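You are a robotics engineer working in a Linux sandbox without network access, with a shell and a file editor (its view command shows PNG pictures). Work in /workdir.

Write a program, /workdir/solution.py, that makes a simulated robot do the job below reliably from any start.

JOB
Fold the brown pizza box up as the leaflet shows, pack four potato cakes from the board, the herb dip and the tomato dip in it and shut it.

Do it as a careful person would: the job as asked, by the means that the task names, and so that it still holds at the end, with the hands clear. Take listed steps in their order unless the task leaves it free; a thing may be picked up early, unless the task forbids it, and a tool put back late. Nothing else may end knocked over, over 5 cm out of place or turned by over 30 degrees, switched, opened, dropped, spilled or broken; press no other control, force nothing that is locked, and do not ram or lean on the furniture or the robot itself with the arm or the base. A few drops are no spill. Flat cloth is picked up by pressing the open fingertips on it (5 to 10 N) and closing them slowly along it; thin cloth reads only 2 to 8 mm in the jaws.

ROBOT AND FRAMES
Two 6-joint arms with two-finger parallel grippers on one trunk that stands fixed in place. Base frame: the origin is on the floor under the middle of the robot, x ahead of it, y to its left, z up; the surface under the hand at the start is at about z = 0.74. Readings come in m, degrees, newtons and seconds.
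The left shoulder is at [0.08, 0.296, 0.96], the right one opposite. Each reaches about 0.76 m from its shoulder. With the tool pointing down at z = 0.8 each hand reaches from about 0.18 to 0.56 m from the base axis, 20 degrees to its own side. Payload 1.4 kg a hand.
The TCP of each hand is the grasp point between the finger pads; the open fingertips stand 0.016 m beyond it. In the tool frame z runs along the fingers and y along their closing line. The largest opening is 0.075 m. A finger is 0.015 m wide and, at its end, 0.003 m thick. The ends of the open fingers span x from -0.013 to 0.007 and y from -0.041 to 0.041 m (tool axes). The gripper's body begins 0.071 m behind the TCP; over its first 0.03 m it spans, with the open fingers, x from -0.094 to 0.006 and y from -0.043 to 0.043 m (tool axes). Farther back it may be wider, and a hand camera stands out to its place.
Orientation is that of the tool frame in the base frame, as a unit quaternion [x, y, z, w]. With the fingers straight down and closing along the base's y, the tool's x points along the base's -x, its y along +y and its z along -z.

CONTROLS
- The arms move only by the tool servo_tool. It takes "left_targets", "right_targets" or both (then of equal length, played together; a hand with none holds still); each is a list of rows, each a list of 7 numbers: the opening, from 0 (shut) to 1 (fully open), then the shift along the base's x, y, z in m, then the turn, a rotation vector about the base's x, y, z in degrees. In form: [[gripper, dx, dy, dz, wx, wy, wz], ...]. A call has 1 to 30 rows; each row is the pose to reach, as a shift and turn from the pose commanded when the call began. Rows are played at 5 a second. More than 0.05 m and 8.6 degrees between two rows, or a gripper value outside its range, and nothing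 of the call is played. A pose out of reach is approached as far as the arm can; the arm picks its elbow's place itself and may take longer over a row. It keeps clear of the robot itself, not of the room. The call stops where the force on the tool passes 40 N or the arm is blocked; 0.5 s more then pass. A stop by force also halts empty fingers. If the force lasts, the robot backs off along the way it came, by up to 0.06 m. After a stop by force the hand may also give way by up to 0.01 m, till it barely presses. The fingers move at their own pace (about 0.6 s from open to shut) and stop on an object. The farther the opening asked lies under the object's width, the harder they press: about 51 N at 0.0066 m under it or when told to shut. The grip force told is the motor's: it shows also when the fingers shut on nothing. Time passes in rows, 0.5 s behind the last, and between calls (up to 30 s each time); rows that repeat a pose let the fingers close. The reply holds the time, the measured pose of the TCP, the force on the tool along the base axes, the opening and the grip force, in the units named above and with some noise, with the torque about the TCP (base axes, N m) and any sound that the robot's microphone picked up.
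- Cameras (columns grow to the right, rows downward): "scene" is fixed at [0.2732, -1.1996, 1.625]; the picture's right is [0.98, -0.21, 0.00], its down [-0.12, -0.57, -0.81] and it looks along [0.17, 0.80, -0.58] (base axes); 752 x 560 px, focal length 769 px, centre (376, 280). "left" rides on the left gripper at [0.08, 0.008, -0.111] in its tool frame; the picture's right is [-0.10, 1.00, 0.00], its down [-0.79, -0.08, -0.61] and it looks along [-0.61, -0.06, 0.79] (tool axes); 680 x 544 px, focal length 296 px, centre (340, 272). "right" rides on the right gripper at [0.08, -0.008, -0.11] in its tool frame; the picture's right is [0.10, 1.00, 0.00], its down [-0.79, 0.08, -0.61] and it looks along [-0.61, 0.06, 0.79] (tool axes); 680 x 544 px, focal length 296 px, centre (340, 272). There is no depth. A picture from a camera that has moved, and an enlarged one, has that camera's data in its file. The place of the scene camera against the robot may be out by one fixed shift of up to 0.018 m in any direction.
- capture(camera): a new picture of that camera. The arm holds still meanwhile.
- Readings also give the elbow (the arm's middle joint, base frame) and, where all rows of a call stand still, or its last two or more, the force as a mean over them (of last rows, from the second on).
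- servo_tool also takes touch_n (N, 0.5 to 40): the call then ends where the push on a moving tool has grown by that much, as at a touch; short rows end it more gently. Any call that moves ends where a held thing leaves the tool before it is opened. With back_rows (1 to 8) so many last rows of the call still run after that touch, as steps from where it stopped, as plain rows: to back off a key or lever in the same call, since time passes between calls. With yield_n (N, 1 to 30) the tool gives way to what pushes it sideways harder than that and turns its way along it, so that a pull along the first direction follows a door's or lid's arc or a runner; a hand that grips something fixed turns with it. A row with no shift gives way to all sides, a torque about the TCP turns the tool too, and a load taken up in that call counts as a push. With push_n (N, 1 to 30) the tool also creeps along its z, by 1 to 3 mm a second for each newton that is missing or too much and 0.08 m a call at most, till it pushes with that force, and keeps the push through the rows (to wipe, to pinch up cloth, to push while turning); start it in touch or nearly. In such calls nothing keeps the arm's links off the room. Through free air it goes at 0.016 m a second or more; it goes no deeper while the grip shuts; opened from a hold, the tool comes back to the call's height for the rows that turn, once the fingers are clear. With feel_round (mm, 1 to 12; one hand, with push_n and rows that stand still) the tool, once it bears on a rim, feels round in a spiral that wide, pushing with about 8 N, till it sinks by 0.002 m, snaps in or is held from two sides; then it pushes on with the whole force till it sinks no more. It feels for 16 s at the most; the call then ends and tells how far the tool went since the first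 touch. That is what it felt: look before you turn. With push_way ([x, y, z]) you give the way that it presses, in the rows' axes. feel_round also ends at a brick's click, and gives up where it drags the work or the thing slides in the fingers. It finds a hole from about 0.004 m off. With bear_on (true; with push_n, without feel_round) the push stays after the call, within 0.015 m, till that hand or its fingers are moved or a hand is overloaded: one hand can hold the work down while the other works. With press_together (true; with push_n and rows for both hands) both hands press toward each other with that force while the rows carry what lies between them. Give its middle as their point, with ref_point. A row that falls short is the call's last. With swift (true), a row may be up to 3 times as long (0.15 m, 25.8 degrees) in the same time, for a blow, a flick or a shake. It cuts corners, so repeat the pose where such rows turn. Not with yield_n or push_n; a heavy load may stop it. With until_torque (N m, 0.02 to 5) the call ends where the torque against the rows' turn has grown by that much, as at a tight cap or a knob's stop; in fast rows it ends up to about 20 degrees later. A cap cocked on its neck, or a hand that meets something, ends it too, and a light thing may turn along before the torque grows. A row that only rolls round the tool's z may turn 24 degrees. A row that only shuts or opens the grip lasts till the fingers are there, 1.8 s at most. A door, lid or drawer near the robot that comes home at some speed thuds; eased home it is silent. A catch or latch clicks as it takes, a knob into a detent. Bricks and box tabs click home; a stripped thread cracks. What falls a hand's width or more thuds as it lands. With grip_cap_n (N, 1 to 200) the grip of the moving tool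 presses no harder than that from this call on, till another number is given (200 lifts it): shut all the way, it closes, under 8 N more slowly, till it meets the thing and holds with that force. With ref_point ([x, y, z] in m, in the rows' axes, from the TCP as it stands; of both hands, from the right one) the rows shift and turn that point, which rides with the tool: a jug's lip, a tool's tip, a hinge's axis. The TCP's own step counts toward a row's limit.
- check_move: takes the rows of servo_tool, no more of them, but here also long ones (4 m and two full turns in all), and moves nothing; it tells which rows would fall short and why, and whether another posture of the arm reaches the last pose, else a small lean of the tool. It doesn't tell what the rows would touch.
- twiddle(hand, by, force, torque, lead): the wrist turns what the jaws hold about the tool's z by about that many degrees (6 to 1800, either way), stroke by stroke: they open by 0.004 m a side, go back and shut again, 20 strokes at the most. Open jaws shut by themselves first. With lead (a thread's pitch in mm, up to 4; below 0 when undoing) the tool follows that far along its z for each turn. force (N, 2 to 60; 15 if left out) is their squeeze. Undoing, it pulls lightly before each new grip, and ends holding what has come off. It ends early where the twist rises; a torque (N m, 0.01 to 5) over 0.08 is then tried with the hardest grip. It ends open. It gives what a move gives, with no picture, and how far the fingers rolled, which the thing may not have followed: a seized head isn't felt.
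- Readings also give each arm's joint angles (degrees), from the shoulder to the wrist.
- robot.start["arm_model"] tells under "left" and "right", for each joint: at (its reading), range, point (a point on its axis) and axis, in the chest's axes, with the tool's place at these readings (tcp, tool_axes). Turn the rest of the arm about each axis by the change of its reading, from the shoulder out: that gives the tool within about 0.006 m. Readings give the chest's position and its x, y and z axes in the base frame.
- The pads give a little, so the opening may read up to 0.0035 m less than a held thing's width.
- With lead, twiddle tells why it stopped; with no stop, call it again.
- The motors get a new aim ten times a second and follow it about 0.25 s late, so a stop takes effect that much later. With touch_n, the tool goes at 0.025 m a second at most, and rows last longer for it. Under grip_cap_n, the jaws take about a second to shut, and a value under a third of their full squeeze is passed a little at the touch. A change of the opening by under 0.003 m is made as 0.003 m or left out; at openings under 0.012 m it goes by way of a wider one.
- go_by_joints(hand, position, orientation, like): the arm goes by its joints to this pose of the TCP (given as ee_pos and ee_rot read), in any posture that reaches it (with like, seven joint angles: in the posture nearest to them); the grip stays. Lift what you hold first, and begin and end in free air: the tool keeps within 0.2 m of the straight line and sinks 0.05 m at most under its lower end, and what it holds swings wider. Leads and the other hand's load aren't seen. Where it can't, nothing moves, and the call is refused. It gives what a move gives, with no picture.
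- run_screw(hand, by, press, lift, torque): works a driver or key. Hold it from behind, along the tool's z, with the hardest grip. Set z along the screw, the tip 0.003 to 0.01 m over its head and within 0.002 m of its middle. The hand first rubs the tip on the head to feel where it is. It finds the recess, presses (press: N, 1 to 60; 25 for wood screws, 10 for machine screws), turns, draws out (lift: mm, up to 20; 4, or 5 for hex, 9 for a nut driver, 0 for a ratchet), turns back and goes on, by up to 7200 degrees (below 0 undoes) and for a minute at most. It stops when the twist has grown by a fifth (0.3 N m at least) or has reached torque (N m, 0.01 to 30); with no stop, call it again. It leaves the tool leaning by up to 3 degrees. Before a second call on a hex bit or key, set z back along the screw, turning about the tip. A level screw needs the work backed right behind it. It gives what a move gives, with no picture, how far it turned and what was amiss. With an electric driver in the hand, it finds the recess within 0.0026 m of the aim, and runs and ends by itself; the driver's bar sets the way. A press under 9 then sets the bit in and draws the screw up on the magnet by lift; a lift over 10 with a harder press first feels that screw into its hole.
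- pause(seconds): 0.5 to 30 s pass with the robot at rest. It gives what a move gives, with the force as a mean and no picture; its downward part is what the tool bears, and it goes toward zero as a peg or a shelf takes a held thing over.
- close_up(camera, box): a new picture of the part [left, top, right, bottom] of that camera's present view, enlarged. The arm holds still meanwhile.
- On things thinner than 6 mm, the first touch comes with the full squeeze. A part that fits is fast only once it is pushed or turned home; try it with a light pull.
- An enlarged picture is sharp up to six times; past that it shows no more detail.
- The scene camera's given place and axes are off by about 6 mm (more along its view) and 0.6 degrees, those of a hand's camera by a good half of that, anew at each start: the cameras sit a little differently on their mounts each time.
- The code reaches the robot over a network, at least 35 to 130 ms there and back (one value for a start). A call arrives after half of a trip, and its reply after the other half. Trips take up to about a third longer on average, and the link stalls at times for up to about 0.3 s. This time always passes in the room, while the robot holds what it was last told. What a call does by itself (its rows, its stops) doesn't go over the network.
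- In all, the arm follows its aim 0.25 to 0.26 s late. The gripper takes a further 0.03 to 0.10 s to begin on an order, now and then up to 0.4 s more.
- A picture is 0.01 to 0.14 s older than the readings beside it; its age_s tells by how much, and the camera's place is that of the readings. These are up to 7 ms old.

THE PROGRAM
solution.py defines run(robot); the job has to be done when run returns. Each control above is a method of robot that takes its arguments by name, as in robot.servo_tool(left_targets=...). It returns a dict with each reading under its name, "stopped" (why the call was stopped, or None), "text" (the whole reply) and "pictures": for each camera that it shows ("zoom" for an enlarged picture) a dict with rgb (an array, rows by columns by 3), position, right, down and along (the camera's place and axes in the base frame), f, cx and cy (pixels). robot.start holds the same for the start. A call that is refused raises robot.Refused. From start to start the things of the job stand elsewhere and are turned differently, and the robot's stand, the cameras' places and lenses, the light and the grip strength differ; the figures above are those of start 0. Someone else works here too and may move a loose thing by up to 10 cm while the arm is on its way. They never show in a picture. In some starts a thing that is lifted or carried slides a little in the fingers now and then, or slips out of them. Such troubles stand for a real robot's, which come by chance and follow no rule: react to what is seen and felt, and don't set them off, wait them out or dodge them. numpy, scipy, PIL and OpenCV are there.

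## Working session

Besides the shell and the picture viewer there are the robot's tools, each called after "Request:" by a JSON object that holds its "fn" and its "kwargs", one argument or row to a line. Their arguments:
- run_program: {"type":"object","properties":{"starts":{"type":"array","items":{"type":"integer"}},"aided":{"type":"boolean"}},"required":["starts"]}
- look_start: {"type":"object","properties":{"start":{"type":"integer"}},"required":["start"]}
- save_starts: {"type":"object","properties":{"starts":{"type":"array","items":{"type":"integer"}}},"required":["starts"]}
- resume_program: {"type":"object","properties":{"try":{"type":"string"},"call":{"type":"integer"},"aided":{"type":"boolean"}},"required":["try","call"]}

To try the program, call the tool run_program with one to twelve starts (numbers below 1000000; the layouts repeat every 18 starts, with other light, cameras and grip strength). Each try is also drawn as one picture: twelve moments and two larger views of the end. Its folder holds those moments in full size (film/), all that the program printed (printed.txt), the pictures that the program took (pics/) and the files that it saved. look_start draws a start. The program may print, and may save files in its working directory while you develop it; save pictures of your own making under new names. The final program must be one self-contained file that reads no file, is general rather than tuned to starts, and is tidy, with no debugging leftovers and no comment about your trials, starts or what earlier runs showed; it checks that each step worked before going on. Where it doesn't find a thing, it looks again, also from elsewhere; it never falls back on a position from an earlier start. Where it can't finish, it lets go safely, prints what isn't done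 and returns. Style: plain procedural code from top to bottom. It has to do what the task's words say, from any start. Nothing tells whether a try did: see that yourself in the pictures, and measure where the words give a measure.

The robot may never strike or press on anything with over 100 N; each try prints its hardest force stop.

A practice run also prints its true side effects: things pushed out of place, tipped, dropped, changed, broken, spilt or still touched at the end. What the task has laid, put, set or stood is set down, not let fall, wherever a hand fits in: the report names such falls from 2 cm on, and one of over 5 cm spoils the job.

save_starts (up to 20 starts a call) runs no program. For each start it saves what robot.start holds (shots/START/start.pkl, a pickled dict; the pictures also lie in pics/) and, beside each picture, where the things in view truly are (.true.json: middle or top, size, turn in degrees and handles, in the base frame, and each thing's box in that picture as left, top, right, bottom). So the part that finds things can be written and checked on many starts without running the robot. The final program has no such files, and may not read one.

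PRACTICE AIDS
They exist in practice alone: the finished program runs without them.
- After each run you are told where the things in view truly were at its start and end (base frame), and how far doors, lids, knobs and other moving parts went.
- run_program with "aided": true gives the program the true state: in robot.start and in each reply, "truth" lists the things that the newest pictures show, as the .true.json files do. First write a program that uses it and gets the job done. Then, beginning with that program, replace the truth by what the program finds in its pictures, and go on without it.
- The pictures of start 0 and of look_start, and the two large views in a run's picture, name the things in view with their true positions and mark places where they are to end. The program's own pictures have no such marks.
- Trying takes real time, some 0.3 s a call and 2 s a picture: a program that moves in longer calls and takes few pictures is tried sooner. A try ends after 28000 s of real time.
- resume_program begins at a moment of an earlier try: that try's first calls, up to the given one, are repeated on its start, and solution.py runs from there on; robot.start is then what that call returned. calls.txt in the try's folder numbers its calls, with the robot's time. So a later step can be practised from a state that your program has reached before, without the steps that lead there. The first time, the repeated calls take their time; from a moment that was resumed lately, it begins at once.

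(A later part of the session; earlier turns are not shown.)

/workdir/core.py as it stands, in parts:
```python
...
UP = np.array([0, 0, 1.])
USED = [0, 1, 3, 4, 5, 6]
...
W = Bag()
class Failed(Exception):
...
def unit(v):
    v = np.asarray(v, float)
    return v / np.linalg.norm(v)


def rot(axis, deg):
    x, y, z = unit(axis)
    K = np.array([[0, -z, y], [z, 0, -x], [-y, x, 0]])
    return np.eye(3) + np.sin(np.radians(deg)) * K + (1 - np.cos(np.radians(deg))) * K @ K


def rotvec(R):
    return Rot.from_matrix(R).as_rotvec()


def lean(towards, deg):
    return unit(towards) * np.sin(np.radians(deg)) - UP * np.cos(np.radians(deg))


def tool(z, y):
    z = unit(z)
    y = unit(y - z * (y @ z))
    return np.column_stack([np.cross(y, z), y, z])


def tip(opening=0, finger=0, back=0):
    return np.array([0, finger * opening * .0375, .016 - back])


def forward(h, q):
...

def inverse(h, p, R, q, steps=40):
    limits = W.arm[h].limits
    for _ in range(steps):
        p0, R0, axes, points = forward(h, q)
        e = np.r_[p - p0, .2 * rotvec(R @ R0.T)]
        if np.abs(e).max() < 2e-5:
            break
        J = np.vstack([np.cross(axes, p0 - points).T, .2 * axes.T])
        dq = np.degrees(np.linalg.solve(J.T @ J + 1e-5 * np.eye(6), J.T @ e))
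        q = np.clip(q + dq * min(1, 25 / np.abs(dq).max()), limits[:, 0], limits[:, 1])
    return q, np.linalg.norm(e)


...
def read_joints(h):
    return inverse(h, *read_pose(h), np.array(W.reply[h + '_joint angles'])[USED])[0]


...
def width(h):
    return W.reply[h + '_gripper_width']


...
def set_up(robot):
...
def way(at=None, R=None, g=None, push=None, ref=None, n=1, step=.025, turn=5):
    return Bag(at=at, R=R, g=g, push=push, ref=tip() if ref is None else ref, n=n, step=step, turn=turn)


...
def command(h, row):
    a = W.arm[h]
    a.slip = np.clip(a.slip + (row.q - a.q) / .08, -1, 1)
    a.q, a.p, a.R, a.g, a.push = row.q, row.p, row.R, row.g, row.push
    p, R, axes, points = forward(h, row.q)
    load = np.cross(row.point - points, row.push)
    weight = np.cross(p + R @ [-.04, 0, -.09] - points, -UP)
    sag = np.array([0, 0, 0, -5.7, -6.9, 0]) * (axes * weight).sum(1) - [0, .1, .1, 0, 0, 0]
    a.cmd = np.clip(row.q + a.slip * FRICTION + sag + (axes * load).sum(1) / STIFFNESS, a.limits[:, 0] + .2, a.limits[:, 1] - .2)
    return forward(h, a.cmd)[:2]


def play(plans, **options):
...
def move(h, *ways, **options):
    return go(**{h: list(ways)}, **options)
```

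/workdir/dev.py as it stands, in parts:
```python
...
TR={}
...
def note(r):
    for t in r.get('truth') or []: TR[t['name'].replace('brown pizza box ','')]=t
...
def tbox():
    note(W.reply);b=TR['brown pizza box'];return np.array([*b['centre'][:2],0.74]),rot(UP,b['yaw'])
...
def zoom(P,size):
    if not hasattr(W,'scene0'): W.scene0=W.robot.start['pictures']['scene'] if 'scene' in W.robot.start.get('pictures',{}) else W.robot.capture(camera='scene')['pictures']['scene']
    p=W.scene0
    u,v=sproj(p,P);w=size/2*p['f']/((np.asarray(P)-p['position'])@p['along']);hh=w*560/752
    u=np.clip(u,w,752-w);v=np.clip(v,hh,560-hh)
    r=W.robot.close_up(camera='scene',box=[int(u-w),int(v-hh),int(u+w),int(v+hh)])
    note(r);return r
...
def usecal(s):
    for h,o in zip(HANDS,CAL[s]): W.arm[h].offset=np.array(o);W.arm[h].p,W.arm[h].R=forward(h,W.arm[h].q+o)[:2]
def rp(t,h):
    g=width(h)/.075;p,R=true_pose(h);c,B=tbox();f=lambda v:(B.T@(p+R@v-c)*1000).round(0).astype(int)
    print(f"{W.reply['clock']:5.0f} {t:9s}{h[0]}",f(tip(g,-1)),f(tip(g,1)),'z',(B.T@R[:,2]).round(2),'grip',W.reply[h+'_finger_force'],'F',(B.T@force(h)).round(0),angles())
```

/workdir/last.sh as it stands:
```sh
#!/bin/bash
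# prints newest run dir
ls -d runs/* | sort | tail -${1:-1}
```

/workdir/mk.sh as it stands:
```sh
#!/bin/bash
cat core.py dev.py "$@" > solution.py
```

Request:
{"fn": "run_program", "kwargs": {
  "starts": [3],
  "aided": true
}}

```text
start 3: the program ran to its end; ended at 42 s after 37 calls; force stops 1, the hardest at 40 N; side effects: none; picture: runs/018_start3/film.png
truly, at the start (base frame, m): brown pizza box middle [0.457, -0.194, 0.741], turned 170.0 degrees; potato cake middle [0.482, 0.121, 0.758], turned -156.0 degrees; brown pizza box inside top [0.457, -0.195, 0.743], turned 170.0 degrees; potato cake middle [0.421, 0.182, 0.758], turned 134.0 degrees; potato cake middle [0.485, 0.241, 0.758], turned -86.0 degrees; potato cake middle [0.546, 0.181, 0.758], turned -16.0 degrees; herb dip middle [0.55, 0.305, 0.761], turned -46.0 degrees; tomato dip middle [0.609, 0.243, 0.761], turned -46.0 degrees; brown pizza box right front ear middle [0.359, -0.047, 0.741], turned to -0.0 degrees (shut 90.0, open 0.0); brown pizza box right side middle [0.337, -0.173, 0.741], turned to 0.0 degrees (shut 90.0, open 0.0); brown pizza box front wall middle [0.479, -0.068, 0.741], turned to -0.0 degrees (shut 90.0, open 0.0); brown pizza box wall top middle [0.484, -0.04, 0.741], turned to -0.0 degrees (shut 90.0, open 0.0); board middle [0.516, 0.213, 0.744], turned -46.0 degrees; brown pizza box inner wall middle [0.489, -0.012, 0.741], turned to 0.0 degrees (shut 90.0, open 0.0); brown pizza box right back ear middle [0.315, -0.298, 0.741], turned to 0.0 degrees (shut 90.0, open 0.0); brown pizza box back wall middle [0.436, -0.319, 0.741], turned to -0.0 degrees (shut 90.0, open 0.0)
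truly, at the end (base frame, m): brown pizza box middle [0.465, -0.197, 0.741], turned 170.0 degrees; potato cake middle [0.482, 0.121, 0.758], turned -156.0 degrees; brown pizza box inside top [0.465, -0.198, 0.743], turned 170.0 degrees; potato cake middle [0.421, 0.182, 0.758], turned 134.0 degrees; potato cake middle [0.485, 0.241, 0.758], turned -86.0 degrees; potato cake middle [0.546, 0.181, 0.758], turned -16.0 degrees; herb dip middle [0.55, 0.305, 0.761], turned -46.0 degrees; tomato dip middle [0.609, 0.243, 0.761], turned -46.0 degrees; brown pizza box right side middle [0.345, -0.176, 0.747], turned to 13.2 degrees (shut 90.0, open 0.0); brown pizza box right back ear middle [0.324, -0.301, 0.747], turned to 0.1 degrees (shut 90.0, open 0.0); brown pizza box right front ear middle [0.368, -0.05, 0.747], turned to 0.0 degrees (shut 90.0, open 0.0); brown pizza box back wall middle [0.443, -0.322, 0.741], turned to 0.0 degrees (shut 90.0, open 0.0); brown pizza box front wall middle [0.487, -0.071, 0.742], turned to 0.2 degrees (shut 90.0, open 0.0); brown pizza box wall top middle [0.492, -0.043, 0.742], turned to -0.0 degrees (shut 90.0, open 0.0); brown pizza box right lid wing middle [0.311, -0.426, 0.742], turned to 0.6 degrees (shut 90.0, open 0.0); brown pizza box left side middle [0.585, -0.218, 0.741], turned to -0.0 degrees (shut 90.0, open 0.0)
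truly, parts that move: brown pizza box right front ear turns from 90 (shut) to 0 (open) degrees: -0 at the start, -0 to -0 on the way, 0 at the end; brown pizza box right side turns from 90 (shut) to 0 (open) degrees: 0 at the start, 0 to 42.8 on the way, 13.2 at the end; brown pizza box front wall turns from 90 (shut) to 0 (open) degrees: -0 at the start, -0 to 0.2 on the way, 0.2 at the end; brown pizza box wall top turns from 90 (shut) to 0 (open) degrees: -0 at the start, -0 to -0 on the way, -0 at the end; brown pizza box inner wall turns from 90 (shut) to 0 (open) degrees: 0 at the start, 0 to 0 on the way, -0 at the end; brown pizza box right back ear turns from 90 (shut) to 0 (open) degrees: 0 at the start, 0 to 0.1 on the way, 0.1 at the end; brown pizza box back wall turns from 90 (shut) to 0 (open) degrees: -0 at the start, -0 to 0.1 on the way, 0 at the end; brown pizza box right lid wing turns from 90 (shut) to 0 (open) degrees: 0 at the start, 0 to 0.6 on the way, 0.6 at the end
    6 down     r [91 24 -2] [165  24  -3] z [-0.01  0.01 -1.  ] grip 0.1 F [ 2. -2. 26.] [457, -194, 741] 170 t0 
    8 close    r [87 23  0] [143  23  -2] z [-0.04  0.02 -1.  ] grip 15.5 F [ 8.  2. 21.] [456, -193, 741] 170 t0 
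    9 rot10>11 r [87 21  0] [142  22   8] z [ 0.15  0.01 -0.99] grip 13.4 F [ 9.  0. 22.] [456, -194, 741] 170 t0 rs=12
   11 rot20>22 r [86 21  0] [138  21  17] z [ 0.31  0.01 -0.95] grip 12.9 F [ 9.  2. 22.] [456, -194, 741] 170 t0 rs=23
   13 rot28>31 r [88 22  0] [134  22  24] z [ 0.45  0.01 -0.89] grip 10.2 F [10.  2. 22.] [456, -194, 741] 170 t0 rs=32
   16 free     r [85 21 12] [160  21  10] z [-0.03  0.   -1.  ] grip 0.1 F [-4. -2. -2.] [456, -194, 741] 170 t0 rs=10
   19 down     r [92 27 -2] [166  26  -3] z [-0.02  0.01 -1.  ] grip 0.0 F [-3.  1. 25.] [456, -193, 741] 170 t0 rs=10
   21 close    r [87 25  0] [142  25  -2] z [-0.03  0.03 -1.  ] grip 15.2 F [10.  1. 22.] [454, -193, 741] 170 t0 rs=10
   22 rot10>21 r [87 25  0] [141  25   8] z [ 0.15  0.02 -0.99] grip 11.6 F [ 9.  2. 23.] [454, -193, 741] 170 t0 rs=22
   24 rot20>32 r [86 25  0] [137  25  17] z [ 0.32  0.02 -0.95] grip 12.7 F [ 9.  2. 22.] [454, -193, 741] 170 t0 rs=34
   26 rot28>41 r [86 25  0] [133  25  24] z [ 0.45  0.02 -0.89] grip 9.4 F [11.  2. 21.] [454, -193, 741] 170 t0 rs=43
   29 free     r [82 23 13] [157  23  10] z [-0.04  0.   -1.  ] grip 0.0 F [-4. -2. -2.] [454, -193, 741] 170 t0 rs=17
   32 down     r [90 24 -2] [165  24  -3] z [-0.02  0.01 -1.  ] grip 0.1 F [-3. -1. 26.] [454, -193, 741] 170 t0 rs=17
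EXTRA ['stopped in row 2 (right hand): the force on the tool passed its limit at 40 N (the readings are from after the stop); the commanded pose is now the measured one']
   33 close    r [87 22  0] [157  22  -2] z [-0.03  0.01 -1.  ] grip 0.0 F [-1. -1.  3.] [452, -193, 741] 170 t0 rs=17
   35 rot10>31 r [99 20  3] [145  20   9] z [ 0.14  0.   -0.99] grip 0.3 F [3. 2. 1.] [457, -194, 741] 170 t0 rs=17
   37 rot20>46 r [122  22   9] [139  22  15] z [ 0.32  0.   -0.95] grip 0.0 F [4. 2. 1.] [466, -195, 741] 170 t0 rs=15
   39 rot28>57 r [124  22  15] [124  22  15] z [ 0.44  0.   -0.9 ] grip 41.0 F [5. 2. 1.] [465, -195, 741] 170 t0 rs=15
   42 free     r [101  22  11] [123  22  10] z [-0.02  0.01 -1.  ] grip 0.0 F [-3. -2. -1.] [465, -197, 741] 170 t0 rs=13
```

```bash
cd /workdir; python3 - <<'E'
s=open('core.py').read()
s=s.replace("(row.q - a.q) / .08,","(row.q - a.q) / (.08 + .08 * np.linalg.norm(row.push)),")
open('core.py','w').write(s)
E
cat > e2.py <<'E'
def run(robot):
    set_up(robot);usecal(3);note(robot.start);c,B=tbox();h='right'
    P=lambda x,y,z: c+B@np.array([x,y,z])
    L=.0511;y=.02
    for k,(a,cap,d,F) in enumerate(((28,16,.014,21),(30,14,.022,19),(30,12,.027,18),(30,12,.03,18))):
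        c,B=tbox();X,Y=B[:,0],B[:,1];th=np.radians(TR['right side']['now'])
        if th>.85: break
        R=tool(lean(-X,2.5),X);w=d+L*np.cos(th);g0=min(1,(w+.012)/.075);inn=tip(g0,-1)
        I=P(.0965-d-.004,y,.003)
        move(h,way(I+UP*.055,R,g0,ref=inn),way(I+UP*.01,ref=inn),way(n=2),way(I,ref=inn,n=2),way(I,push=-F*UP,ref=inn,n=3),way(I,ref=inn,n=1));rp('down',h)
        move(h,way(I,g=0,ref=tip(w/.075,-1),n=3,push=-F*UP-4*X),way(n=4),grip_cap_n=cap);rp('close',h)
        w=width(h);d2=w-L*np.cos(th);e=L*np.sin(th)
        for bs in (np.arange(2,11,2),np.arange(12,21,2),np.arange(22,a+3,2)):
            ways=[]
            for b in bs:
                f=np.radians(b);t=f+np.arcsin(min(.9,(e+d2*np.sin(f))/L));w=d2*np.cos(f)+L*np.cos(t-f)
                ways.append(way(I,rot(-Y,b)@R,ref=tip(w/.075,-1)))
            move(h,*ways,way(I,ref=ways[-1].ref));rp(f'rot{b:.0f}>{np.degrees(t):.0f}',h)
        if t-f>.6:
            for j in range(4):
                w=max(0,width(h)-.008)
                move(h,way(I,ref=tip(w/.075,-1),n=4),grip_cap_n=16+4*j);rp('squeeze',h)
            zoom(P(.1,y,.02),.2)
        g=min(1,width(h)/.075+.5)
        move(h,way(I,g=g,ref=tip(g,-1),n=5,push=-12*UP),way(push=0*UP,n=2),way(I+UP*.01,R,ref=tip(g,-1)),way(n=1));rp('free',h)
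    zoom(P(.1,y,.02),.2)
E
./mk.sh e2.py
```

```text
(no output)
```

Request:
{"fn": "run_program", "kwargs": {
  "starts": [3],
  "aided": true
}}

```text
start 3: the program ran to its end; ended at 75 s after 67 calls; force stops 0; side effects: none; picture: runs/019_start3/film.png
truly, at the start (base frame, m): brown pizza box middle [0.457, -0.194, 0.741], turned 170.0 degrees; potato cake middle [0.482, 0.121, 0.758], turned -156.0 degrees; brown pizza box inside top [0.457, -0.195, 0.743], turned 170.0 degrees; potato cake middle [0.421, 0.182, 0.758], turned 134.0 degrees; potato cake middle [0.485, 0.241, 0.758], turned -86.0 degrees; potato cake middle [0.546, 0.181, 0.758], turned -16.0 degrees; herb dip middle [0.55, 0.305, 0.761], turned -46.0 degrees; tomato dip middle [0.609, 0.243, 0.761], turned -46.0 degrees; brown pizza box right front ear middle [0.359, -0.047, 0.741], turned to -0.0 degrees (shut 90.0, open 0.0); brown pizza box right side middle [0.337, -0.173, 0.741], turned to 0.0 degrees (shut 90.0, open 0.0); brown pizza box front wall middle [0.479, -0.068, 0.741], turned to -0.0 degrees (shut 90.0, open 0.0); brown pizza box wall top middle [0.484, -0.04, 0.741], turned to -0.0 degrees (shut 90.0, open 0.0); board middle [0.516, 0.213, 0.744], turned -46.0 degrees; brown pizza box inner wall middle [0.489, -0.012, 0.741], turned to 0.0 degrees (shut 90.0, open 0.0); brown pizza box right back ear middle [0.315, -0.298, 0.741], turned to 0.0 degrees (shut 90.0, open 0.0); brown pizza box back wall middle [0.436, -0.319, 0.741], turned to -0.0 degrees (shut 90.0, open 0.0)
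truly, at the end (base frame, m): brown pizza box middle [0.503, -0.203, 0.741], turned 169.0 degrees; potato cake middle [0.482, 0.121, 0.758], turned -156.0 degrees; brown pizza box inside top [0.503, -0.205, 0.743], turned 169.0 degrees; potato cake middle [0.421, 0.182, 0.758], turned 134.0 degrees; potato cake middle [0.485, 0.241, 0.758], turned -86.0 degrees; potato cake middle [0.546, 0.181, 0.758], turned -16.0 degrees; herb dip middle [0.55, 0.305, 0.761], turned -46.0 degrees; tomato dip middle [0.609, 0.243, 0.761], turned -46.0 degrees; brown pizza box right side middle [0.4, -0.183, 0.766], turned to 71.2 degrees (shut 90.0, open 0.0); brown pizza box right back ear middle [0.376, -0.308, 0.766], turned to 0.1 degrees (shut 90.0, open 0.0); brown pizza box back wall middle [0.479, -0.328, 0.741], turned to 0.0 degrees (shut 90.0, open 0.0); brown pizza box right front ear middle [0.425, -0.058, 0.766], turned to 0.0 degrees (shut 90.0, open 0.0); brown pizza box front wall middle [0.528, -0.079, 0.742], turned to 0.4 degrees (shut 90.0, open 0.0); brown pizza box wall top middle [0.533, -0.05, 0.742], turned to -0.1 degrees (shut 90.0, open 0.0); brown pizza box left side middle [0.623, -0.227, 0.742], turned to 0.1 degrees (shut 90.0, open 0.0); brown pizza box right lid wing middle [0.344, -0.43, 0.742], turned to 0.0 degrees (shut 90.0, open 0.0)
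truly, parts that move: brown pizza box right front ear turns from 90 (shut) to 0 (open) degrees: -0 at the start, -0 to -0 on the way, 0 at the end; brown pizza box right side turns from 90 (shut) to 0 (open) degrees: 0 at the start, 0 to 123.6 on the way, 71.2 at the end; brown pizza box front wall turns from 90 (shut) to 0 (open) degrees: -0 at the start, -0 to 0.4 on the way, 0.4 at the end; brown pizza box wall top turns from 90 (shut) to 0 (open) degrees: -0 at the start, -0.1 to -0 on the way, -0.1 at the end; brown pizza box inner wall turns from 90 (shut) to 0 (open) degrees: 0 at the start, 0 to 0 on the way, -0 at the end; brown pizza box right back ear turns from 90 (shut) to 0 (open) degrees: 0 at the start, 0 to 0.1 on the way, 0.1 at the end; brown pizza box back wall turns from 90 (shut) to 0 (open) degrees: -0 at the start, -0 to 0.2 on the way, 0 at the end; brown pizza box right lid wing turns from 90 (shut) to 0 (open) degrees: 0 at the start, 0 to 0 on the way, 0 at the end
43
   34 free     r [84 21 12] [159  21  10] z [-0.03  0.   -1.  ] grip 0.1 F [-4. -2. -2.] [468, -196, 741] 170 t0 rs=23
   37 down     r [72 22 -2] [146  22  -3] z [-0.02  0.   -1.  ] grip 0.1 F [-1. -2. 21.] [468, -196, 741] 170 t0 rs=23
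   39 close    r [69 22 -1] [139  22  -3] z [-0.03  0.   -1.  ] grip 12.9 F [ 6. -0. 21.] [466, -195, 741] 170 t0 rs=23
   41 rot10>38 r [70 21  0] [135  22  10] z [ 0.16  0.01 -0.99] grip 9.2 F [ 6.  0. 18.] [466, -195, 741] 170 t0 rs=39
   43 rot20>53 r [72 22  0] [129  22  20] z [ 0.32  0.01 -0.95] grip 7.6 F [ 9.  2. 18.] [467, -195, 741] 170 t0 rs=55
   45 rot32>71 r [92 21  1] [129  22  24] z [ 0.51  0.01 -0.86] grip 4.8 F [ 7.  0. 16.] [482, -199, 741] 169 t0 rs=58
   47 squeeze  r [91 21  1] [127  22  24] z [ 0.54  0.01 -0.84] grip 13.2 F [12.  3. 19.] [482, -199, 741] 169 t0 rs=60
   48 squeeze  r [91 22  1] [127  22  25] z [ 0.55  0.01 -0.84] grip 16.0 F [12.  2. 19.] [482, -199, 741] 169 t0 rs=60
   49 squeeze  r [93 22  6] [123  22  26] z [ 0.55  0.01 -0.84] grip 20.8 F [ 9.  2. 21.] [482, -199, 741] 169 t0 rs=65
   51 squeeze  r [94 22 18] [113  23  30] z [ 0.54  0.01 -0.84] grip 18.7 F [ 6. -0. 22.] [483, -199, 741] 169 t0 rs=78
   55 free     r [92 20 12] [151  21  10] z [-0.03 -0.   -1.  ] grip 0.1 F [-4. -3. -2.] [491, -202, 741] 169 t0 rs=36
   58 down     r [72 24 -1] [146  24  -3] z [-0.02  0.01 -1.  ] grip 0.1 F [ 0. -2. 21.] [491, -202, 741] 169 t0 rs=36
   60 close    r [69 24 -1] [132  24  -3] z [-0.03  0.01 -1.  ] grip 8.0 F [ 5. -1. 21.] [488, -201, 741] 169 t0 rs=37
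   61 rot10>51 r [69 23  0] [113  23   6] z [ 0.14  0.01 -0.99] grip 0.8 F [ 7.  2. 18.] [488, -201, 741] 169 t0 rs=72
   63 rot20>67 r [70 23  0] [91 23  6] z [ 0.28  0.02 -0.96] grip 10.9 F [ 9.  2. 16.] [488, -201, 741] 169 t0 rs=108
   66 rot32>86 r [86 22  1] [91 22  4] z [ 0.49 -0.   -0.87] grip 2.2 F [ 7.  2. 15.] [499, -202, 741] 169 t0 rs=116
   67 squeeze  r [86 23  0] [89 23  2] z [ 0.54  0.   -0.84] grip 17.8 F [13.  3. 17.] [500, -202, 741] 169 t0 rs=123
   68 squeeze  r [86 23  0] [88 23  2] z [ 0.54  0.   -0.84] grip 17.9 F [12.  3. 18.] [500, -202, 741] 169 t0 rs=123
   70 squeeze  r [85 22 -1] [87 22  1] z [ 0.54 -0.   -0.84] grip 25.8 F [14.  3. 18.] [501, -202, 741] 169 t0 rs=124
   71 squeeze  r [85 22 -1] [87 22  0] z [ 0.54 -0.   -0.84] grip 25.6 F [12.  3. 17.] [501, -202, 741] 169 t0 rs=124
   75 free     r [79 22 11] [119  22  10] z [-0.03  0.   -1.  ] grip 0.1 F [-5. -2. -2.] [503, -203, 741] 169 t0 rs=71
```

```bash
cd /workdir
cat >> core.py <<'E'


def solve(h, point, R, ref=None):
    """Joint angles that put the tool's point ref at point, and how far they miss."""
    p = point - R @ (tip() if ref is None else ref)
    a = W.arm[h]
    bearing = np.degrees(np.arctan2(p[1] - a.points[0, 1], p[0] - a.points[0, 0]))
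    seed = np.array([bearing, 50, 70, 40, 90, 0.])
    R0 = forward(h, seed)[1]
    swing = rotvec(R0.T @ R)
    x = R0.T @ R[:, 0]
    seed[5] = np.clip(np.degrees(np.arctan2(x[1], x[0])), -110, 110)
    return inverse(h, p, R, seed, 80)


def easier(h, point, R):
    """R or R rolled by half a turn, whichever leaves the wrist more room."""
    options = [R, R @ np.diag([-1., -1, 1])]
    cost = [miss * 1e4 + abs(q[5]) for q, miss in (solve(h, point, o) for o in options)]
    return options[int(np.argmin(cost))]


def travel_rows(h, point, R, g=None, ref=None):
    a = W.arm[h]
    goal, miss = solve(h, point, R, ref)
    if miss > .002:
        raise Failed(f'the {h} hand cannot reach {np.round(point, 3)}')
    start = a.q + a.offset
    n = int(np.abs(goal - start).max() / 6) + 1
    rows = []
    for k in range(1, n + 1):
        q = start + (goal - start) * k / n
        p, Rk = forward(h, q)[:2]
        rows.append(Bag(p=p, R=Rk, q=q - a.offset, g=a.g if g is None else g, push=np.zeros(3), point=p, miss=0))
    return rows + rows[-1:]


def travel(h, point, R, g=None, ref=None):
    return play({h: travel_rows(h, point, R, g, ref)})
E
sed -i '/swing = rotvec(R0.T @ R)/d' core.py
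cat > fold.py <<'E'


def stance(h, crease, out, inside, opening):
    """Stand the open hand astride a flap, the inner fingertip on the card at the given distance from the crease."""
    anchor = crease - out * inside + UP * .003
    R = easier(h, anchor, tool(-UP, out))
    finger = -np.sign(R[:, 1] @ out)
    s = Bag(anchor=anchor, finger=finger, out=out, pose=lambda tilt, w, **k: way(anchor, rot(np.cross(out, UP), tilt) @ R, ref=tip(w / .075, finger), **k))
    ref, R0 = tip(opening / .075, finger), s.pose(-2.5, 0).R
    if np.linalg.norm(W.arm[h].p - anchor) > .1 or W.arm[h].R[:, 1] @ R[:, 1] < .8:
        travel(h, anchor + UP * .085, R0, opening / .075, ref)
    else:
        move(h, way(anchor + UP * .012, R0, opening / .075, ref=ref))
    s.down = lambda press: [way(anchor + UP * .01, ref=ref), way(n=2), s.pose(-2.5, opening, n=2), s.pose(-2.5, opening, push=-press * UP, n=4)]
    return s


def let_go(h, s, tilt, w, rise=.012):
    move(h, s.pose(tilt, w, g=w / .075, push=-12 * UP, n=4), way(push=0 * UP, n=2), way(s.anchor + UP * rise, s.pose(0, 0).R, ref=tip(w / .075, s.finger)))


def lift_stroke(h, crease, out, L, angle, tilt, cap, press):
    reach, rise = L * np.cos(np.radians(angle)), L * np.sin(np.radians(angle))
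    d = min(.068 - reach, .03)
    s = stance(h, crease, out, d + .003, .075)
    move(h, *s.down(press));rp('down', h)
    move(h, s.pose(-2.5, d + reach, g=0, push=-press * UP - 4 * out, n=3), way(n=4), grip_cap_n=cap);rp('close', h)
    d = width(h) - reach
    ways = []
    for b in np.arange(0, tilt + 1, 2):
        lead = np.arcsin(min(.95, (rise + d * np.sin(np.radians(b))) / L))
        ways.append(s.pose(b, d * np.cos(np.radians(b)) + L * np.cos(lead)))
    move(h, *ways, way(n=2));rp('rot', h)
    move(h, s.pose(tilt, width(h), n=4));rp('hold', h)
    let_go(h, s, tilt, .075);rp('free', h)


def press_stroke(h, crease, out, L, angle, goal, hold=0):
    reach = L * np.cos(np.radians(angle))
    d = min(.066 - reach, .05)
    s = stance(h, crease, out, d + .002, .075)
    move(h, *s.down(19));rp('down', h)
    push = -19 * UP - 4 * out
    top = min(30, goal - 90)
    ways = [s.pose(-2.5, d + reach, g=(d + reach) / .075, push=push, n=2)]
    for k in np.linspace(0, 1, 13)[1:]:
        b, t = np.radians(top * k), np.radians(angle + (90 + top - angle) * k)
        w = d * np.cos(b) + L * np.cos(t - b) + .0015
        ways.append(s.pose(top * k, w, g=w / .075))
    move(h, *ways, way(n=2), grip_cap_n=22);rp('flat', h)
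    r, b = d * np.sin(np.radians(top)), top
    if goal > 90 + top:
        ways = []
        for t in np.radians(np.linspace(90 + top, goal, 9)[1:]):
            x, z = d + r * np.cos(t) + .0015 * np.sin(t), r * np.sin(t) - .0015 * np.cos(t) - .0015
            b, w = np.degrees(np.arctan2(z, x)), np.hypot(x, z)
            ways.append(s.pose(b, w, g=w / .075))
        move(h, *ways, way(n=3));rp('over', h)
    if hold: W.reply=W.robot.pause(seconds=hold);rp('held',h)
    let_go(h, s, b, .075);rp('free', h)
E
cat > e4.py <<'E'
def side(h,sg,name,y):
    def geo():
        c,B=tbox();return c+B@[sg*.0965,y,0],sg*B[:,0],.0511,TR[name]['now']
    zoom(geo()[0],.3)
    for k in range(5):
        if geo()[3]>=34: break
        lift_stroke(h,*geo(),26 if k==0 else 24,16 if k==0 else 14,21 if k==0 else 19)
    if geo()[3]<58: press_stroke(h,*geo(),115)
    press_stroke(h,*geo(),140)
    press_stroke(h,*geo(),140,20)
    press_stroke(h,*geo(),153)
    move(h,way(W.arm[h].p+UP*.06))
def run(robot):
    set_up(robot);usecal(3);note(robot.start);h='right'
    side(h,1,'right side',.04)
E
./mk.sh fold.py e4.py
```

```text
(no output)
```

Request:
{"fn": "run_program", "kwargs": {
  "starts": [3],
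  "aided": true
}}

```text
start 3: the program ran to its end; ended at 143 s after 102 calls; force stops 0; side effects: none; picture: runs/020_start3/film.png
truly, at the start (base frame, m): brown pizza box middle [0.457, -0.194, 0.741], turned 170.0 degrees; potato cake middle [0.482, 0.121, 0.758], turned -156.0 degrees; brown pizza box inside top [0.457, -0.195, 0.743], turned 170.0 degrees; potato cake middle [0.421, 0.182, 0.758], turned 134.0 degrees; potato cake middle [0.485, 0.241, 0.758], turned -86.0 degrees; potato cake middle [0.546, 0.181, 0.758], turned -16.0 degrees; herb dip middle [0.55, 0.305, 0.761], turned -46.0 degrees; tomato dip middle [0.609, 0.243, 0.761], turned -46.0 degrees; brown pizza box right front ear middle [0.359, -0.047, 0.741], turned to -0.0 degrees (shut 90.0, open 0.0); brown pizza box right side middle [0.337, -0.173, 0.741], turned to 0.0 degrees (shut 90.0, open 0.0); brown pizza box front wall middle [0.479, -0.068, 0.741], turned to -0.0 degrees (shut 90.0, open 0.0); brown pizza box wall top middle [0.484, -0.04, 0.741], turned to -0.0 degrees (shut 90.0, open 0.0); board middle [0.516, 0.213, 0.744], turned -46.0 degrees; brown pizza box inner wall middle [0.489, -0.012, 0.741], turned to 0.0 degrees (shut 90.0, open 0.0); brown pizza box right back ear middle [0.315, -0.298, 0.741], turned to 0.0 degrees (shut 90.0, open 0.0); brown pizza box back wall middle [0.436, -0.319, 0.741], turned to -0.0 degrees (shut 90.0, open 0.0)
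truly, at the end (base frame, m): brown pizza box middle [0.539, -0.205, 0.741], turned 170.0 degrees; potato cake middle [0.482, 0.121, 0.758], turned -156.0 degrees; brown pizza box inside top [0.538, -0.207, 0.743], turned 170.0 degrees; potato cake middle [0.421, 0.182, 0.758], turned 134.0 degrees; potato cake middle [0.485, 0.241, 0.758], turned -86.0 degrees; potato cake middle [0.546, 0.181, 0.758], turned -16.0 degrees; herb dip middle [0.55, 0.305, 0.761], turned -46.0 degrees; tomato dip middle [0.609, 0.243, 0.761], turned -46.0 degrees; brown pizza box right side middle [0.437, -0.188, 0.766], turned to 76.0 degrees (shut 90.0, open 0.0); brown pizza box right back ear middle [0.416, -0.313, 0.766], turned to -1.3 degrees (shut 90.0, open 0.0); brown pizza box back wall middle [0.517, -0.33, 0.741], turned to 0.0 degrees (shut 90.0, open 0.0); brown pizza box right front ear middle [0.458, -0.062, 0.766], turned to -1.2 degrees (shut 90.0, open 0.0); brown pizza box front wall middle [0.56, -0.079, 0.742], turned to 0.3 degrees (shut 90.0, open 0.0); brown pizza box right lid wing middle [0.386, -0.435, 0.742], turned to 0.1 degrees (shut 90.0, open 0.0); brown pizza box wall top middle [0.565, -0.051, 0.742], turned to -0.1 degrees (shut 90.0, open 0.0); brown pizza box left side middle [0.659, -0.225, 0.742], turned to 0.6 degrees (shut 90.0, open 0.0)
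truly, parts that move: brown pizza box right front ear turns from 90 (shut) to 0 (open) degrees: -0 at the start, -2 to -0 on the way, -1.2 at the end; brown pizza box right side turns from 90 (shut) to 0 (open) degrees: 0 at the start, 0 to 135.3 on the way, 76 at the end; brown pizza box front wall turns from 90 (shut) to 0 (open) degrees: -0 at the start, -0 to 0.7 on the way, 0.3 at the end; brown pizza box wall top turns from 90 (shut) to 0 (open) degrees: -0 at the start, -0.2 to -0 on the way, -0.1 at the end; brown pizza box inner wall turns from 90 (shut) to 0 (open) degrees: 0 at the start, 0 to 0 on the way, 0 at the end; brown pizza box right back ear turns from 90 (shut) to 0 (open) degrees: 0 at the start, -2 to 0.1 on the way, -1.3 at the end; brown pizza box back wall turns from 90 (shut) to 0 (open) degrees: -0 at the start, -0 to 0.3 on the way, 0 at the end; brown pizza box right lid wing turns from 90 (shut) to 0 (open) degrees: 0 at the start, 0 to 0.1 on the way, 0.1 at the end
 [11.  2. 18.] [491, -197, 741] 169 t0 rs=57
   68 hold     r [92 43  1] [129  43  19] z [ 0.45  0.01 -0.89] grip 13.7 F [11.  2. 19.] [491, -197, 741] 169 t0 rs=59
   71 free     r [88 43 14] [163  44  17] z [ 0.03  0.01 -1.  ] grip 0.0 F [-3. -2. -1.] [492, -198, 741] 169 t0 rs=29
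   74 down     r [80 42 -1] [155  42  -3] z [-0.02  0.01 -1.  ] grip 0.0 F [-2.  0. 21.] [492, -198, 741] 169 t0 rs=29
   78 flat     r [91 43  1] [127  43  21] z [ 0.49  0.01 -0.87] grip 18.1 F [13.  3. 21.] [500, -199, 741] 168 t0 rs=60
   81 free     r [91 45 13] [166  47  16] z [ 0.04  0.01 -1.  ] grip 0.0 F [-3. -1. -2.] [501, -199, 741] 168 t0 rs=30
   84 down     r [80 42 -1] [154  42  -3] z [-0.02  0.01 -1.  ] grip 0.0 F [-2.  0. 22.] [501, -199, 741] 168 t0 rs=30
   88 flat     r [91 42  2] [123  42  22] z [ 0.53  0.01 -0.85] grip 18.5 F [11.  2. 21.] [521, -202, 741] 167 t0 rs=66
EXTRA ['stopped in row 11 (right hand): the held thing left the tool; the commanded pose is now the measured one']
   91 over     r [91 39  3] [107  39   8] z [ 0.35 -0.04 -0.93] grip 1.5 F [-0. -1.  3.] [537, -200, 741] 169 t0 rs=92
   94 free     r [95 37 11] [170  34  13] z [ 0.03  0.01 -1.  ] grip 0.1 F [-4. -1. -2.] [514, -203, 741] 171 t0 rs=45
   98 down     r [69 43 -3] [144  44  -4] z [-0.02  0.   -1.  ] grip 0.0 F [-2. -0. 23.] [514, -203, 741] 171 t0 rs=45
IK short right 0.0059 [ 12.  72.  47.  89.  80. -71.]
  102 flat     r [52 37 -7] [75 38  5] z [ 0.46 -0.   -0.89] grip 0.1 F [12.  2. 20.] [511, -202, 741] 171 t0 rs=116
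  104 over     r [66 42  0] [85 42 10] z [ 0.45 -0.01 -0.89] grip 3.5 F [-0. -1. 17.] [512, -203, 741] 171 t0 rs=120
  125 held     r [66 42  0] [85 42 10] z [ 0.44 -0.01 -0.9 ] grip 4.3 F [ 1. -1. 16.] [513, -203, 741] 171 t0 rs=120
  128 free     r [74 42 11] [149  42  13] z [ 0.03  0.01 -1.  ] grip 0.1 F [-4. -3. -2.] [517, -204, 741] 171 t0 fw=1 rs=71
  132 down     r [49 41 -2] [123  42  -4] z [-0.03  0.   -1.  ] grip 0.1 F [-2. -1. 22.] [517, -204, 741] 171 t0 fw=1 rs=71
IK short right 0.0585 [ 11.  80.  30.  89.  81. -72.]
  136 flat     r [19 30 -8] [60 32  6] z [ 0.32 -0.05 -0.95] grip 0.0 F [13.  3. 24.] [541, -203, 741] 170 t0 fw=1 rs=114
IK short right 0.0244 [ 12.  75.  39.  89.  81. -72.]
  139 over     r [52 41  0] [81 42 10] z [ 0.31 -0.02 -0.95] grip 3.7 F [-1. -1. 17.] [542, -203, 741] 170 t0 rbe=-2 rfe=-2 rs=135
  141 free     r [73 46 10] [148  47  13] z [ 0.03  0.   -1.  ] grip 0.0 F [-4. -1. -2.] [539, -205, 741] 170 t0 rbe=-1 rfe=-1 rs=76
```

```bash
cd /workdir; head -20 $(./last.sh)/printed.txt | cut -c1-170
```

```text
    7 down     r [85 44 -2] [160  45  -3] z [-0.01  0.01 -1.  ] grip 0.0 F [-1. -1. 22.] [457, -194, 741] 170 t0 
    9 close    r [81 43  0] [143  43  -2] z [-0.03  0.01 -1.  ] grip 15.0 F [ 7. -0. 24.] [454, -193, 741] 170 t0 
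   13 rot      r [88 43  0] [133  43  24] z [ 0.46  0.01 -0.89] grip 8.0 F [ 8.  1. 19.] [457, -193, 741] 170 t0 rs=33
   14 hold     r [94 42  1] [135  43  23] z [ 0.47  0.01 -0.88] grip 15.1 F [10.  2. 21.] [461, -194, 741] 170 t0 rs=30
   17 free     r [90 42 14] [165  42  17] z [ 0.03  0.01 -1.  ] grip 0.1 F [-4. -2. -2.] [463, -195, 741] 170 t0 rs=11
   21 down     r [84 43 -1] [158  43  -2] z [-0.02  0.01 -1.  ] grip 0.0 F [-2.  1. 23.] [463, -195, 741] 170 t0 rs=11
   23 close    r [81 44 -1] [143  44  -3] z [-0.03  0.01 -1.  ] grip 9.3 F [ 7.  1. 23.] [459, -194, 741] 170 t0 rs=11
   26 rot      r [81 44  0] [132  44  25] z [ 0.43  0.02 -0.9 ] grip 8.5 F [10.  2. 18.] [460, -194, 741] 170 t0 rs=46
   29 hold     r [94 44  1] [136  44  22] z [ 0.45  0.01 -0.9 ] grip 14.1 F [ 8.  1. 16.] [467, -194, 741] 170 t0 rs=40
   31 free     r [88 44 14] [163  44  17] z [ 0.03  0.01 -1.  ] grip 0.0 F [-4. -1. -2.] [467, -195, 741] 170 t0 rs=20
   35 down     r [82 44 -1] [156  44  -3] z [-0.02  0.01 -1.  ] grip 0.1 F [-3.  0. 22.] [467, -195, 741] 170 t0 rs=20
   37 close    r [78 44 -1] [140  44  -3] z [-0.03  0.01 -1.  ] grip 10.4 F [ 7. -0. 22.] [463, -194, 741] 170 t0 rs=20
   40 rot      r [86 44  1] [131  44  22] z [ 0.43  0.01 -0.9 ] grip 4.3 F [11.  0. 17.] [468, -194, 742] 170 t0 rs=53
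   42 hold     r [93 43  0] [133  43  20] z [ 0.44  0.01 -0.9 ] grip 12.6 F [10.  1. 19.] [473, -195, 741] 170 t0 rs=49
   44 free     r [88 44 13] [163  45  16] z [ 0.04  0.01 -1.  ] grip 0.0 F [-3. -1. -2.] [474, -195, 741] 170 t0 rs=24
   48 down     r [80 42 -1] [154  42  -2] z [-0.02  0.01 -1.  ] grip 0.0 F [-2.  1. 22.] [474, -195, 741] 170 t0 rs=24
   50 close    r [76 43 -1] [139  43  -3] z [-0.03  0.01 -1.  ] grip 12.4 F [ 5.  1. 22.] [470, -194, 741] 170 t0 rs=24
   54 rot      r [91 43  1] [130  44  19] z [ 0.43  0.01 -0.9 ] grip 12.7 F [10.  3. 18.] [482, -196, 741] 169 t0 rs=54
   55 hold     r [91 43  0] [130  44  20] z [ 0.44  0.01 -0.9 ] grip 12.1 F [10.  2. 18.] [482, -196, 741] 169 t0 rs=54
   58 free     r [88 44 14] [163  45  16] z [ 0.03  0.01 -1.  ] grip 0.1 F [-4. -2. -1.] [483, -197, 741] 169 t0 rs=27
```

```bash
cd /workdir; python3 - <<'E'
s=open('core.py').read()
s=s.replace("def inverse(h, p, R, q, steps=40):\n    limits = W.arm[h].limits\n","def inverse(h, p, R, q, steps=40, slack=0):\n    limits = W.arm[h].limits + [-slack, slack]\n")
s=s.replace("np.array(W.reply[h + '_joint angles'])[USED])[0]","np.array(W.reply[h + '_joint angles'])[USED], slack=10)[0]")
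open('core.py','w').write(s)
s=open('fold.py').read()
s=s.replace("def lift_stroke(h, crease, out, L, angle, tilt, cap, press):","def lift_stroke(h, crease, out, L, angle, tilt, cap, press, brace):")
s=s.replace("push=-press * UP - 4 * out, n=3), way(n=4), grip_cap_n=cap);rp('close', h)","push=-press * UP - brace * out, n=3), way(n=4), grip_cap_n=cap)")
s=s.replace("    move(h, *s.down(press));rp('down', h)\n","    move(h, *s.down(press))\n")
s=s.replace("    move(h, *ways, way(n=2));rp('rot', h)\n    move(h, s.pose(tilt, width(h), n=4));rp('hold', h)\n","    move(h, *ways);rp('rot', h)\n")
s=s.replace("move(h, *s.down(19));rp('down', h)\n    push = -19 * UP - 4 * out","move(h, *s.down(16))\n    push = -16 * UP - 1 * out")
s+='''

def drag(h, spot, shift):
    R = easier(h, spot, tool(-UP, np.cross(UP, unit(shift))))
    travel(h, spot + UP * .08, R, .6)
    move(h, way(spot + UP * .012), way(n=1), way(spot + UP * .003, n=2), way(push=-9 * UP, n=3))
    move(h, way(spot + UP * .003 + shift, push=-9 * UP + 3.5 * unit(shift), step=.012), way(n=2))
    move(h, way(push=0 * UP, n=3), way(spot + shift + UP * .08));rp('drag', h)


def carry(h, c, B, grip, across, c2, B2):
    R = easier(h, c + B @ grip, tool(-UP, B @ across))
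    travel(h, c + B @ grip + UP * .07, R, .7)
    move(h, way(c + B @ grip), way(n=1), way(g=0, n=7), grip_cap_n=25)
    move(h, way(c2 + B2 @ grip, B2 @ B.T @ R, step=.015, turn=4), way(n=2))
    move(h, way(g=.6, n=3), way(c2 + B2 @ grip + UP * .07));rp('carry', h)
'''
open('fold.py','w').write(s)
E
cat > e4.py <<'E'
def side(h,sg,name,y):
    def geo():
        c,B=tbox();return c+B@[sg*.0965,y,0],sg*B[:,0],.0511,TR[name]['now']
    zoom(geo()[0],.3)
    for k in range(6):
        if geo()[3]>=38: break
        lift_stroke(h,*geo(),28,*((15,21,4) if geo()[3]<8 else (9,18,2)))
    if geo()[3]<58: press_stroke(h,*geo(),115)
    press_stroke(h,*geo(),150)
    if geo()[3]<85: press_stroke(h,*geo(),165)
    move(h,way(W.arm[h].p+UP*.06))
def run(robot):
    set_up(robot);usecal(3);note(robot.start);h='right'
    c,B=tbox();drag(h,c+B@[0,.08,0],np.array([.425,-.23,.74])-c)
    side(h,1,'right side',.04)
    carry(h,*tbox(),np.array([.0965,.04,.015]),np.array([1,0,0]),np.array([.385,-.23,.74]),rot(UP,180))
    side(h,-1,'left side',.06)
    zoom(tbox()[0],.4)
E
./mk.sh fold.py e4.py
```

```text
(no output)
```

Request:
{"fn": "run_program", "kwargs": {
  "starts": [3],
  "aided": true
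}}

```text
start 3: the program crashed; ended at 236 s after 191 calls; force stops 0; side effects: cake box left side is still touched; picture: runs/021_start3/film.png
truly, at the start (base frame, m): brown pizza box middle [0.457, -0.194, 0.741], turned 170.0 degrees; potato cake middle [0.482, 0.121, 0.758], turned -156.0 degrees; brown pizza box inside top [0.457, -0.195, 0.743], turned 170.0 degrees; potato cake middle [0.421, 0.182, 0.758], turned 134.0 degrees; potato cake middle [0.485, 0.241, 0.758], turned -86.0 degrees; potato cake middle [0.546, 0.181, 0.758], turned -16.0 degrees; herb dip middle [0.55, 0.305, 0.761], turned -46.0 degrees; tomato dip middle [0.609, 0.243, 0.761], turned -46.0 degrees; brown pizza box right front ear middle [0.359, -0.047, 0.741], turned to -0.0 degrees (shut 90.0, open 0.0); brown pizza box right side middle [0.337, -0.173, 0.741], turned to 0.0 degrees (shut 90.0, open 0.0); brown pizza box front wall middle [0.479, -0.068, 0.741], turned to -0.0 degrees (shut 90.0, open 0.0); brown pizza box wall top middle [0.484, -0.04, 0.741], turned to -0.0 degrees (shut 90.0, open 0.0); board middle [0.516, 0.213, 0.744], turned -46.0 degrees; brown pizza box inner wall middle [0.489, -0.012, 0.741], turned to 0.0 degrees (shut 90.0, open 0.0); brown pizza box right back ear middle [0.315, -0.298, 0.741], turned to 0.0 degrees (shut 90.0, open 0.0); brown pizza box back wall middle [0.436, -0.319, 0.741], turned to -0.0 degrees (shut 90.0, open 0.0)
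truly, at the end (base frame, m): brown pizza box middle [0.228, -0.188, 0.683], turned 142.0 degrees; potato cake middle [0.482, 0.121, 0.758], turned -156.0 degrees; brown pizza box inside top [0.227, -0.19, 0.683], turned 142.0 degrees; potato cake middle [0.421, 0.182, 0.758], turned 134.0 degrees; potato cake middle [0.485, 0.241, 0.758], turned -86.0 degrees; potato cake middle [0.546, 0.181, 0.758], turned -16.0 degrees; herb dip middle [0.55, 0.305, 0.761], turned -46.0 degrees; tomato dip middle [0.609, 0.243, 0.761], turned -46.0 degrees; brown pizza box left back ear middle [0.269, -0.356, 0.714], turned to 1.1 degrees (shut 90.0, open 0.0); brown pizza box left side middle [0.294, -0.244, 0.769], turned to 15.6 degrees (shut 90.0, open 0.0); brown pizza box back wall middle [0.205, -0.3, 0.627], turned to -2.2 degrees (shut 90.0, open 0.0); brown pizza box left lid wing middle [0.252, -0.461, 0.644], turned to 0.9 degrees (shut 90.0, open 0.0); brown pizza box left front ear middle [0.318, -0.132, 0.824], turned to 0.1 degrees (shut 90.0, open 0.0); brown pizza box lid middle [0.187, -0.407, 0.571], turned to -1.1 degrees (shut 90.0, open 0.0); brown pizza box front wall middle [0.253, -0.076, 0.738], turned to -0.0 degrees (shut 90.0, open 0.0); brown pizza box wall top middle [0.258, -0.051, 0.751], turned to 0.1 degrees (shut 90.0, open 0.0)
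truly, parts that move: brown pizza box right front ear turns from 90 (shut) to 0 (open) degrees: -0 at the start, -0 to -0 on the way, -0 at the end; brown pizza box right side turns from 90 (shut) to 0 (open) degrees: 0 at the start, 0 to 66.1 on the way, 27.6 at the end; brown pizza box front wall turns from 90 (shut) to 0 (open) degrees: -0 at the start, -0 to 0.5 on the way, -0 at the end; brown pizza box wall top turns from 90 (shut) to 0 (open) degrees: -0 at the start, -0.1 to 0.1 on the way, 0.1 at the end; brown pizza box inner wall turns from 90 (shut) to 0 (open) degrees: 0 at the start, 0 to 0 on the way, 0 at the end; brown pizza box right back ear turns from 90 (shut) to 0 (open) degrees: 0 at the start, 0 to 0.1 on the way, 0 at the end; brown pizza box back wall turns from 90 (shut) to 0 (open) degrees: -0 at the start, -2.2 to 2.3 on the way, -2.2 at the end; brown pizza box left back ear turns from 90 (shut) to 0 (open) degrees: 0 at the start, 0 to 1.1 on the way, 1.1 at the end
  r [-181   62   12] [-106   61   11] z [-0.02 -0.   -1.  ] grip 0.0 F [ 3. -1.  1.] [302, -226, 741] 177 t0 ls=22
  194 rot      r [-135   64   19] [-95  62  -1] z [-0.44 -0.01 -0.9 ] grip 6.7 F [-7.  1. 11.] [275, -223, 742] 179 t0 ls=52
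  197 free     r [-178   66   12] [-103   64   11] z [-0.02 -0.   -1.  ] grip 0.1 F [ 3. -1.  0.] [274, -223, 741] 179 t5 ls=25
  206 rot      r [-128   60   16] [-94  59   0] z [-0.43 -0.01 -0.9 ] grip 12.1 F [-5.  1. 11.] [249, -222, 741] 180 t0 ls=66 rs=28
  209 free     r [-173   60   13] [-98  60  11] z [-0.02  0.   -1.  ] grip 0.1 F [ 3. -1.  0.] [252, -221, 736] 179 t9 ls=31
  216 flat     r [-128   60   20] [-95  59   3] z [-0.45 -0.   -0.89] grip 18.3 F [-5.  3. 15.] [228, -221, 741] 180 t0 ls=64 rs=28
  218 free     r [-171   58   13] [-96  59  12] z [-0.02 -0.   -1.  ] grip 0.1 F [2. 0. 3.] [233, -219, 728] 178 t15 ls=32
  226 flat     r [-121   61    7] [-104   63   -2] z [-0.46 -0.04 -0.88] grip 0.0 F [ 6.  0. 30.] [192, -209, 754] 173 t7 bw=2 lbe=1 llw=1 ls=8 rs=28
  228 over     r [-118   60    5] [-106   61    0] z [-0.32 -0.02 -0.95] grip 0.1 F [ 3. -2. 20.] [193, -209, 753] 173 t7 bw=2 lbe=1 llw=1 ls=7 rs=28
  231 free     r [-127   17    6] [-62  53  10] z [ 0.05  0.04 -1.  ] grip 1.1 F [5. 3. 1.] [258, -205, 657] 149 t74 lbe=1 llw=1 ls=14
Traceback (most recent call last):
  File "solution.py", line 348, in run
    side(h,-1,'left side',.06)
    ~~~~^^^^^^^^^^^^^^^^^^^^^^
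  File "solution.py", line 341, in side
    if geo()[3]<85: press_stroke(h,*geo(),165)
                    ~~~~~~~~~~~~^^^^^^^^^^^^^^
  File "solution.py", line 305, in press_stroke
    move(h, *ways, way(n=2), grip_cap_n=22);rp('flat', h)
    ~~~~^^^^^^^^^^^^^^^^^^^^^^^^^^^^^^^^^^^
  File "solution.py", line 188, in move
    return go(**{h: list(ways)}, **options)
  File "solution.py", line 184, in go
    return play(plans, **options)
  File "solution.py", line 166, in play
    raise Failed('a move is out of reach: ' + verdict)
<run_path>.Failed: a move is out of reach: right hand would fall short: row 15, 16, 17 (row 15: the arm would meet the robot's body; short by 0.005 m and 1.0 degrees; no clear posture reaches the last pose from here; it does with the tool turned by [-12.0, 7.0, -4.0] degrees about the base axes)
```

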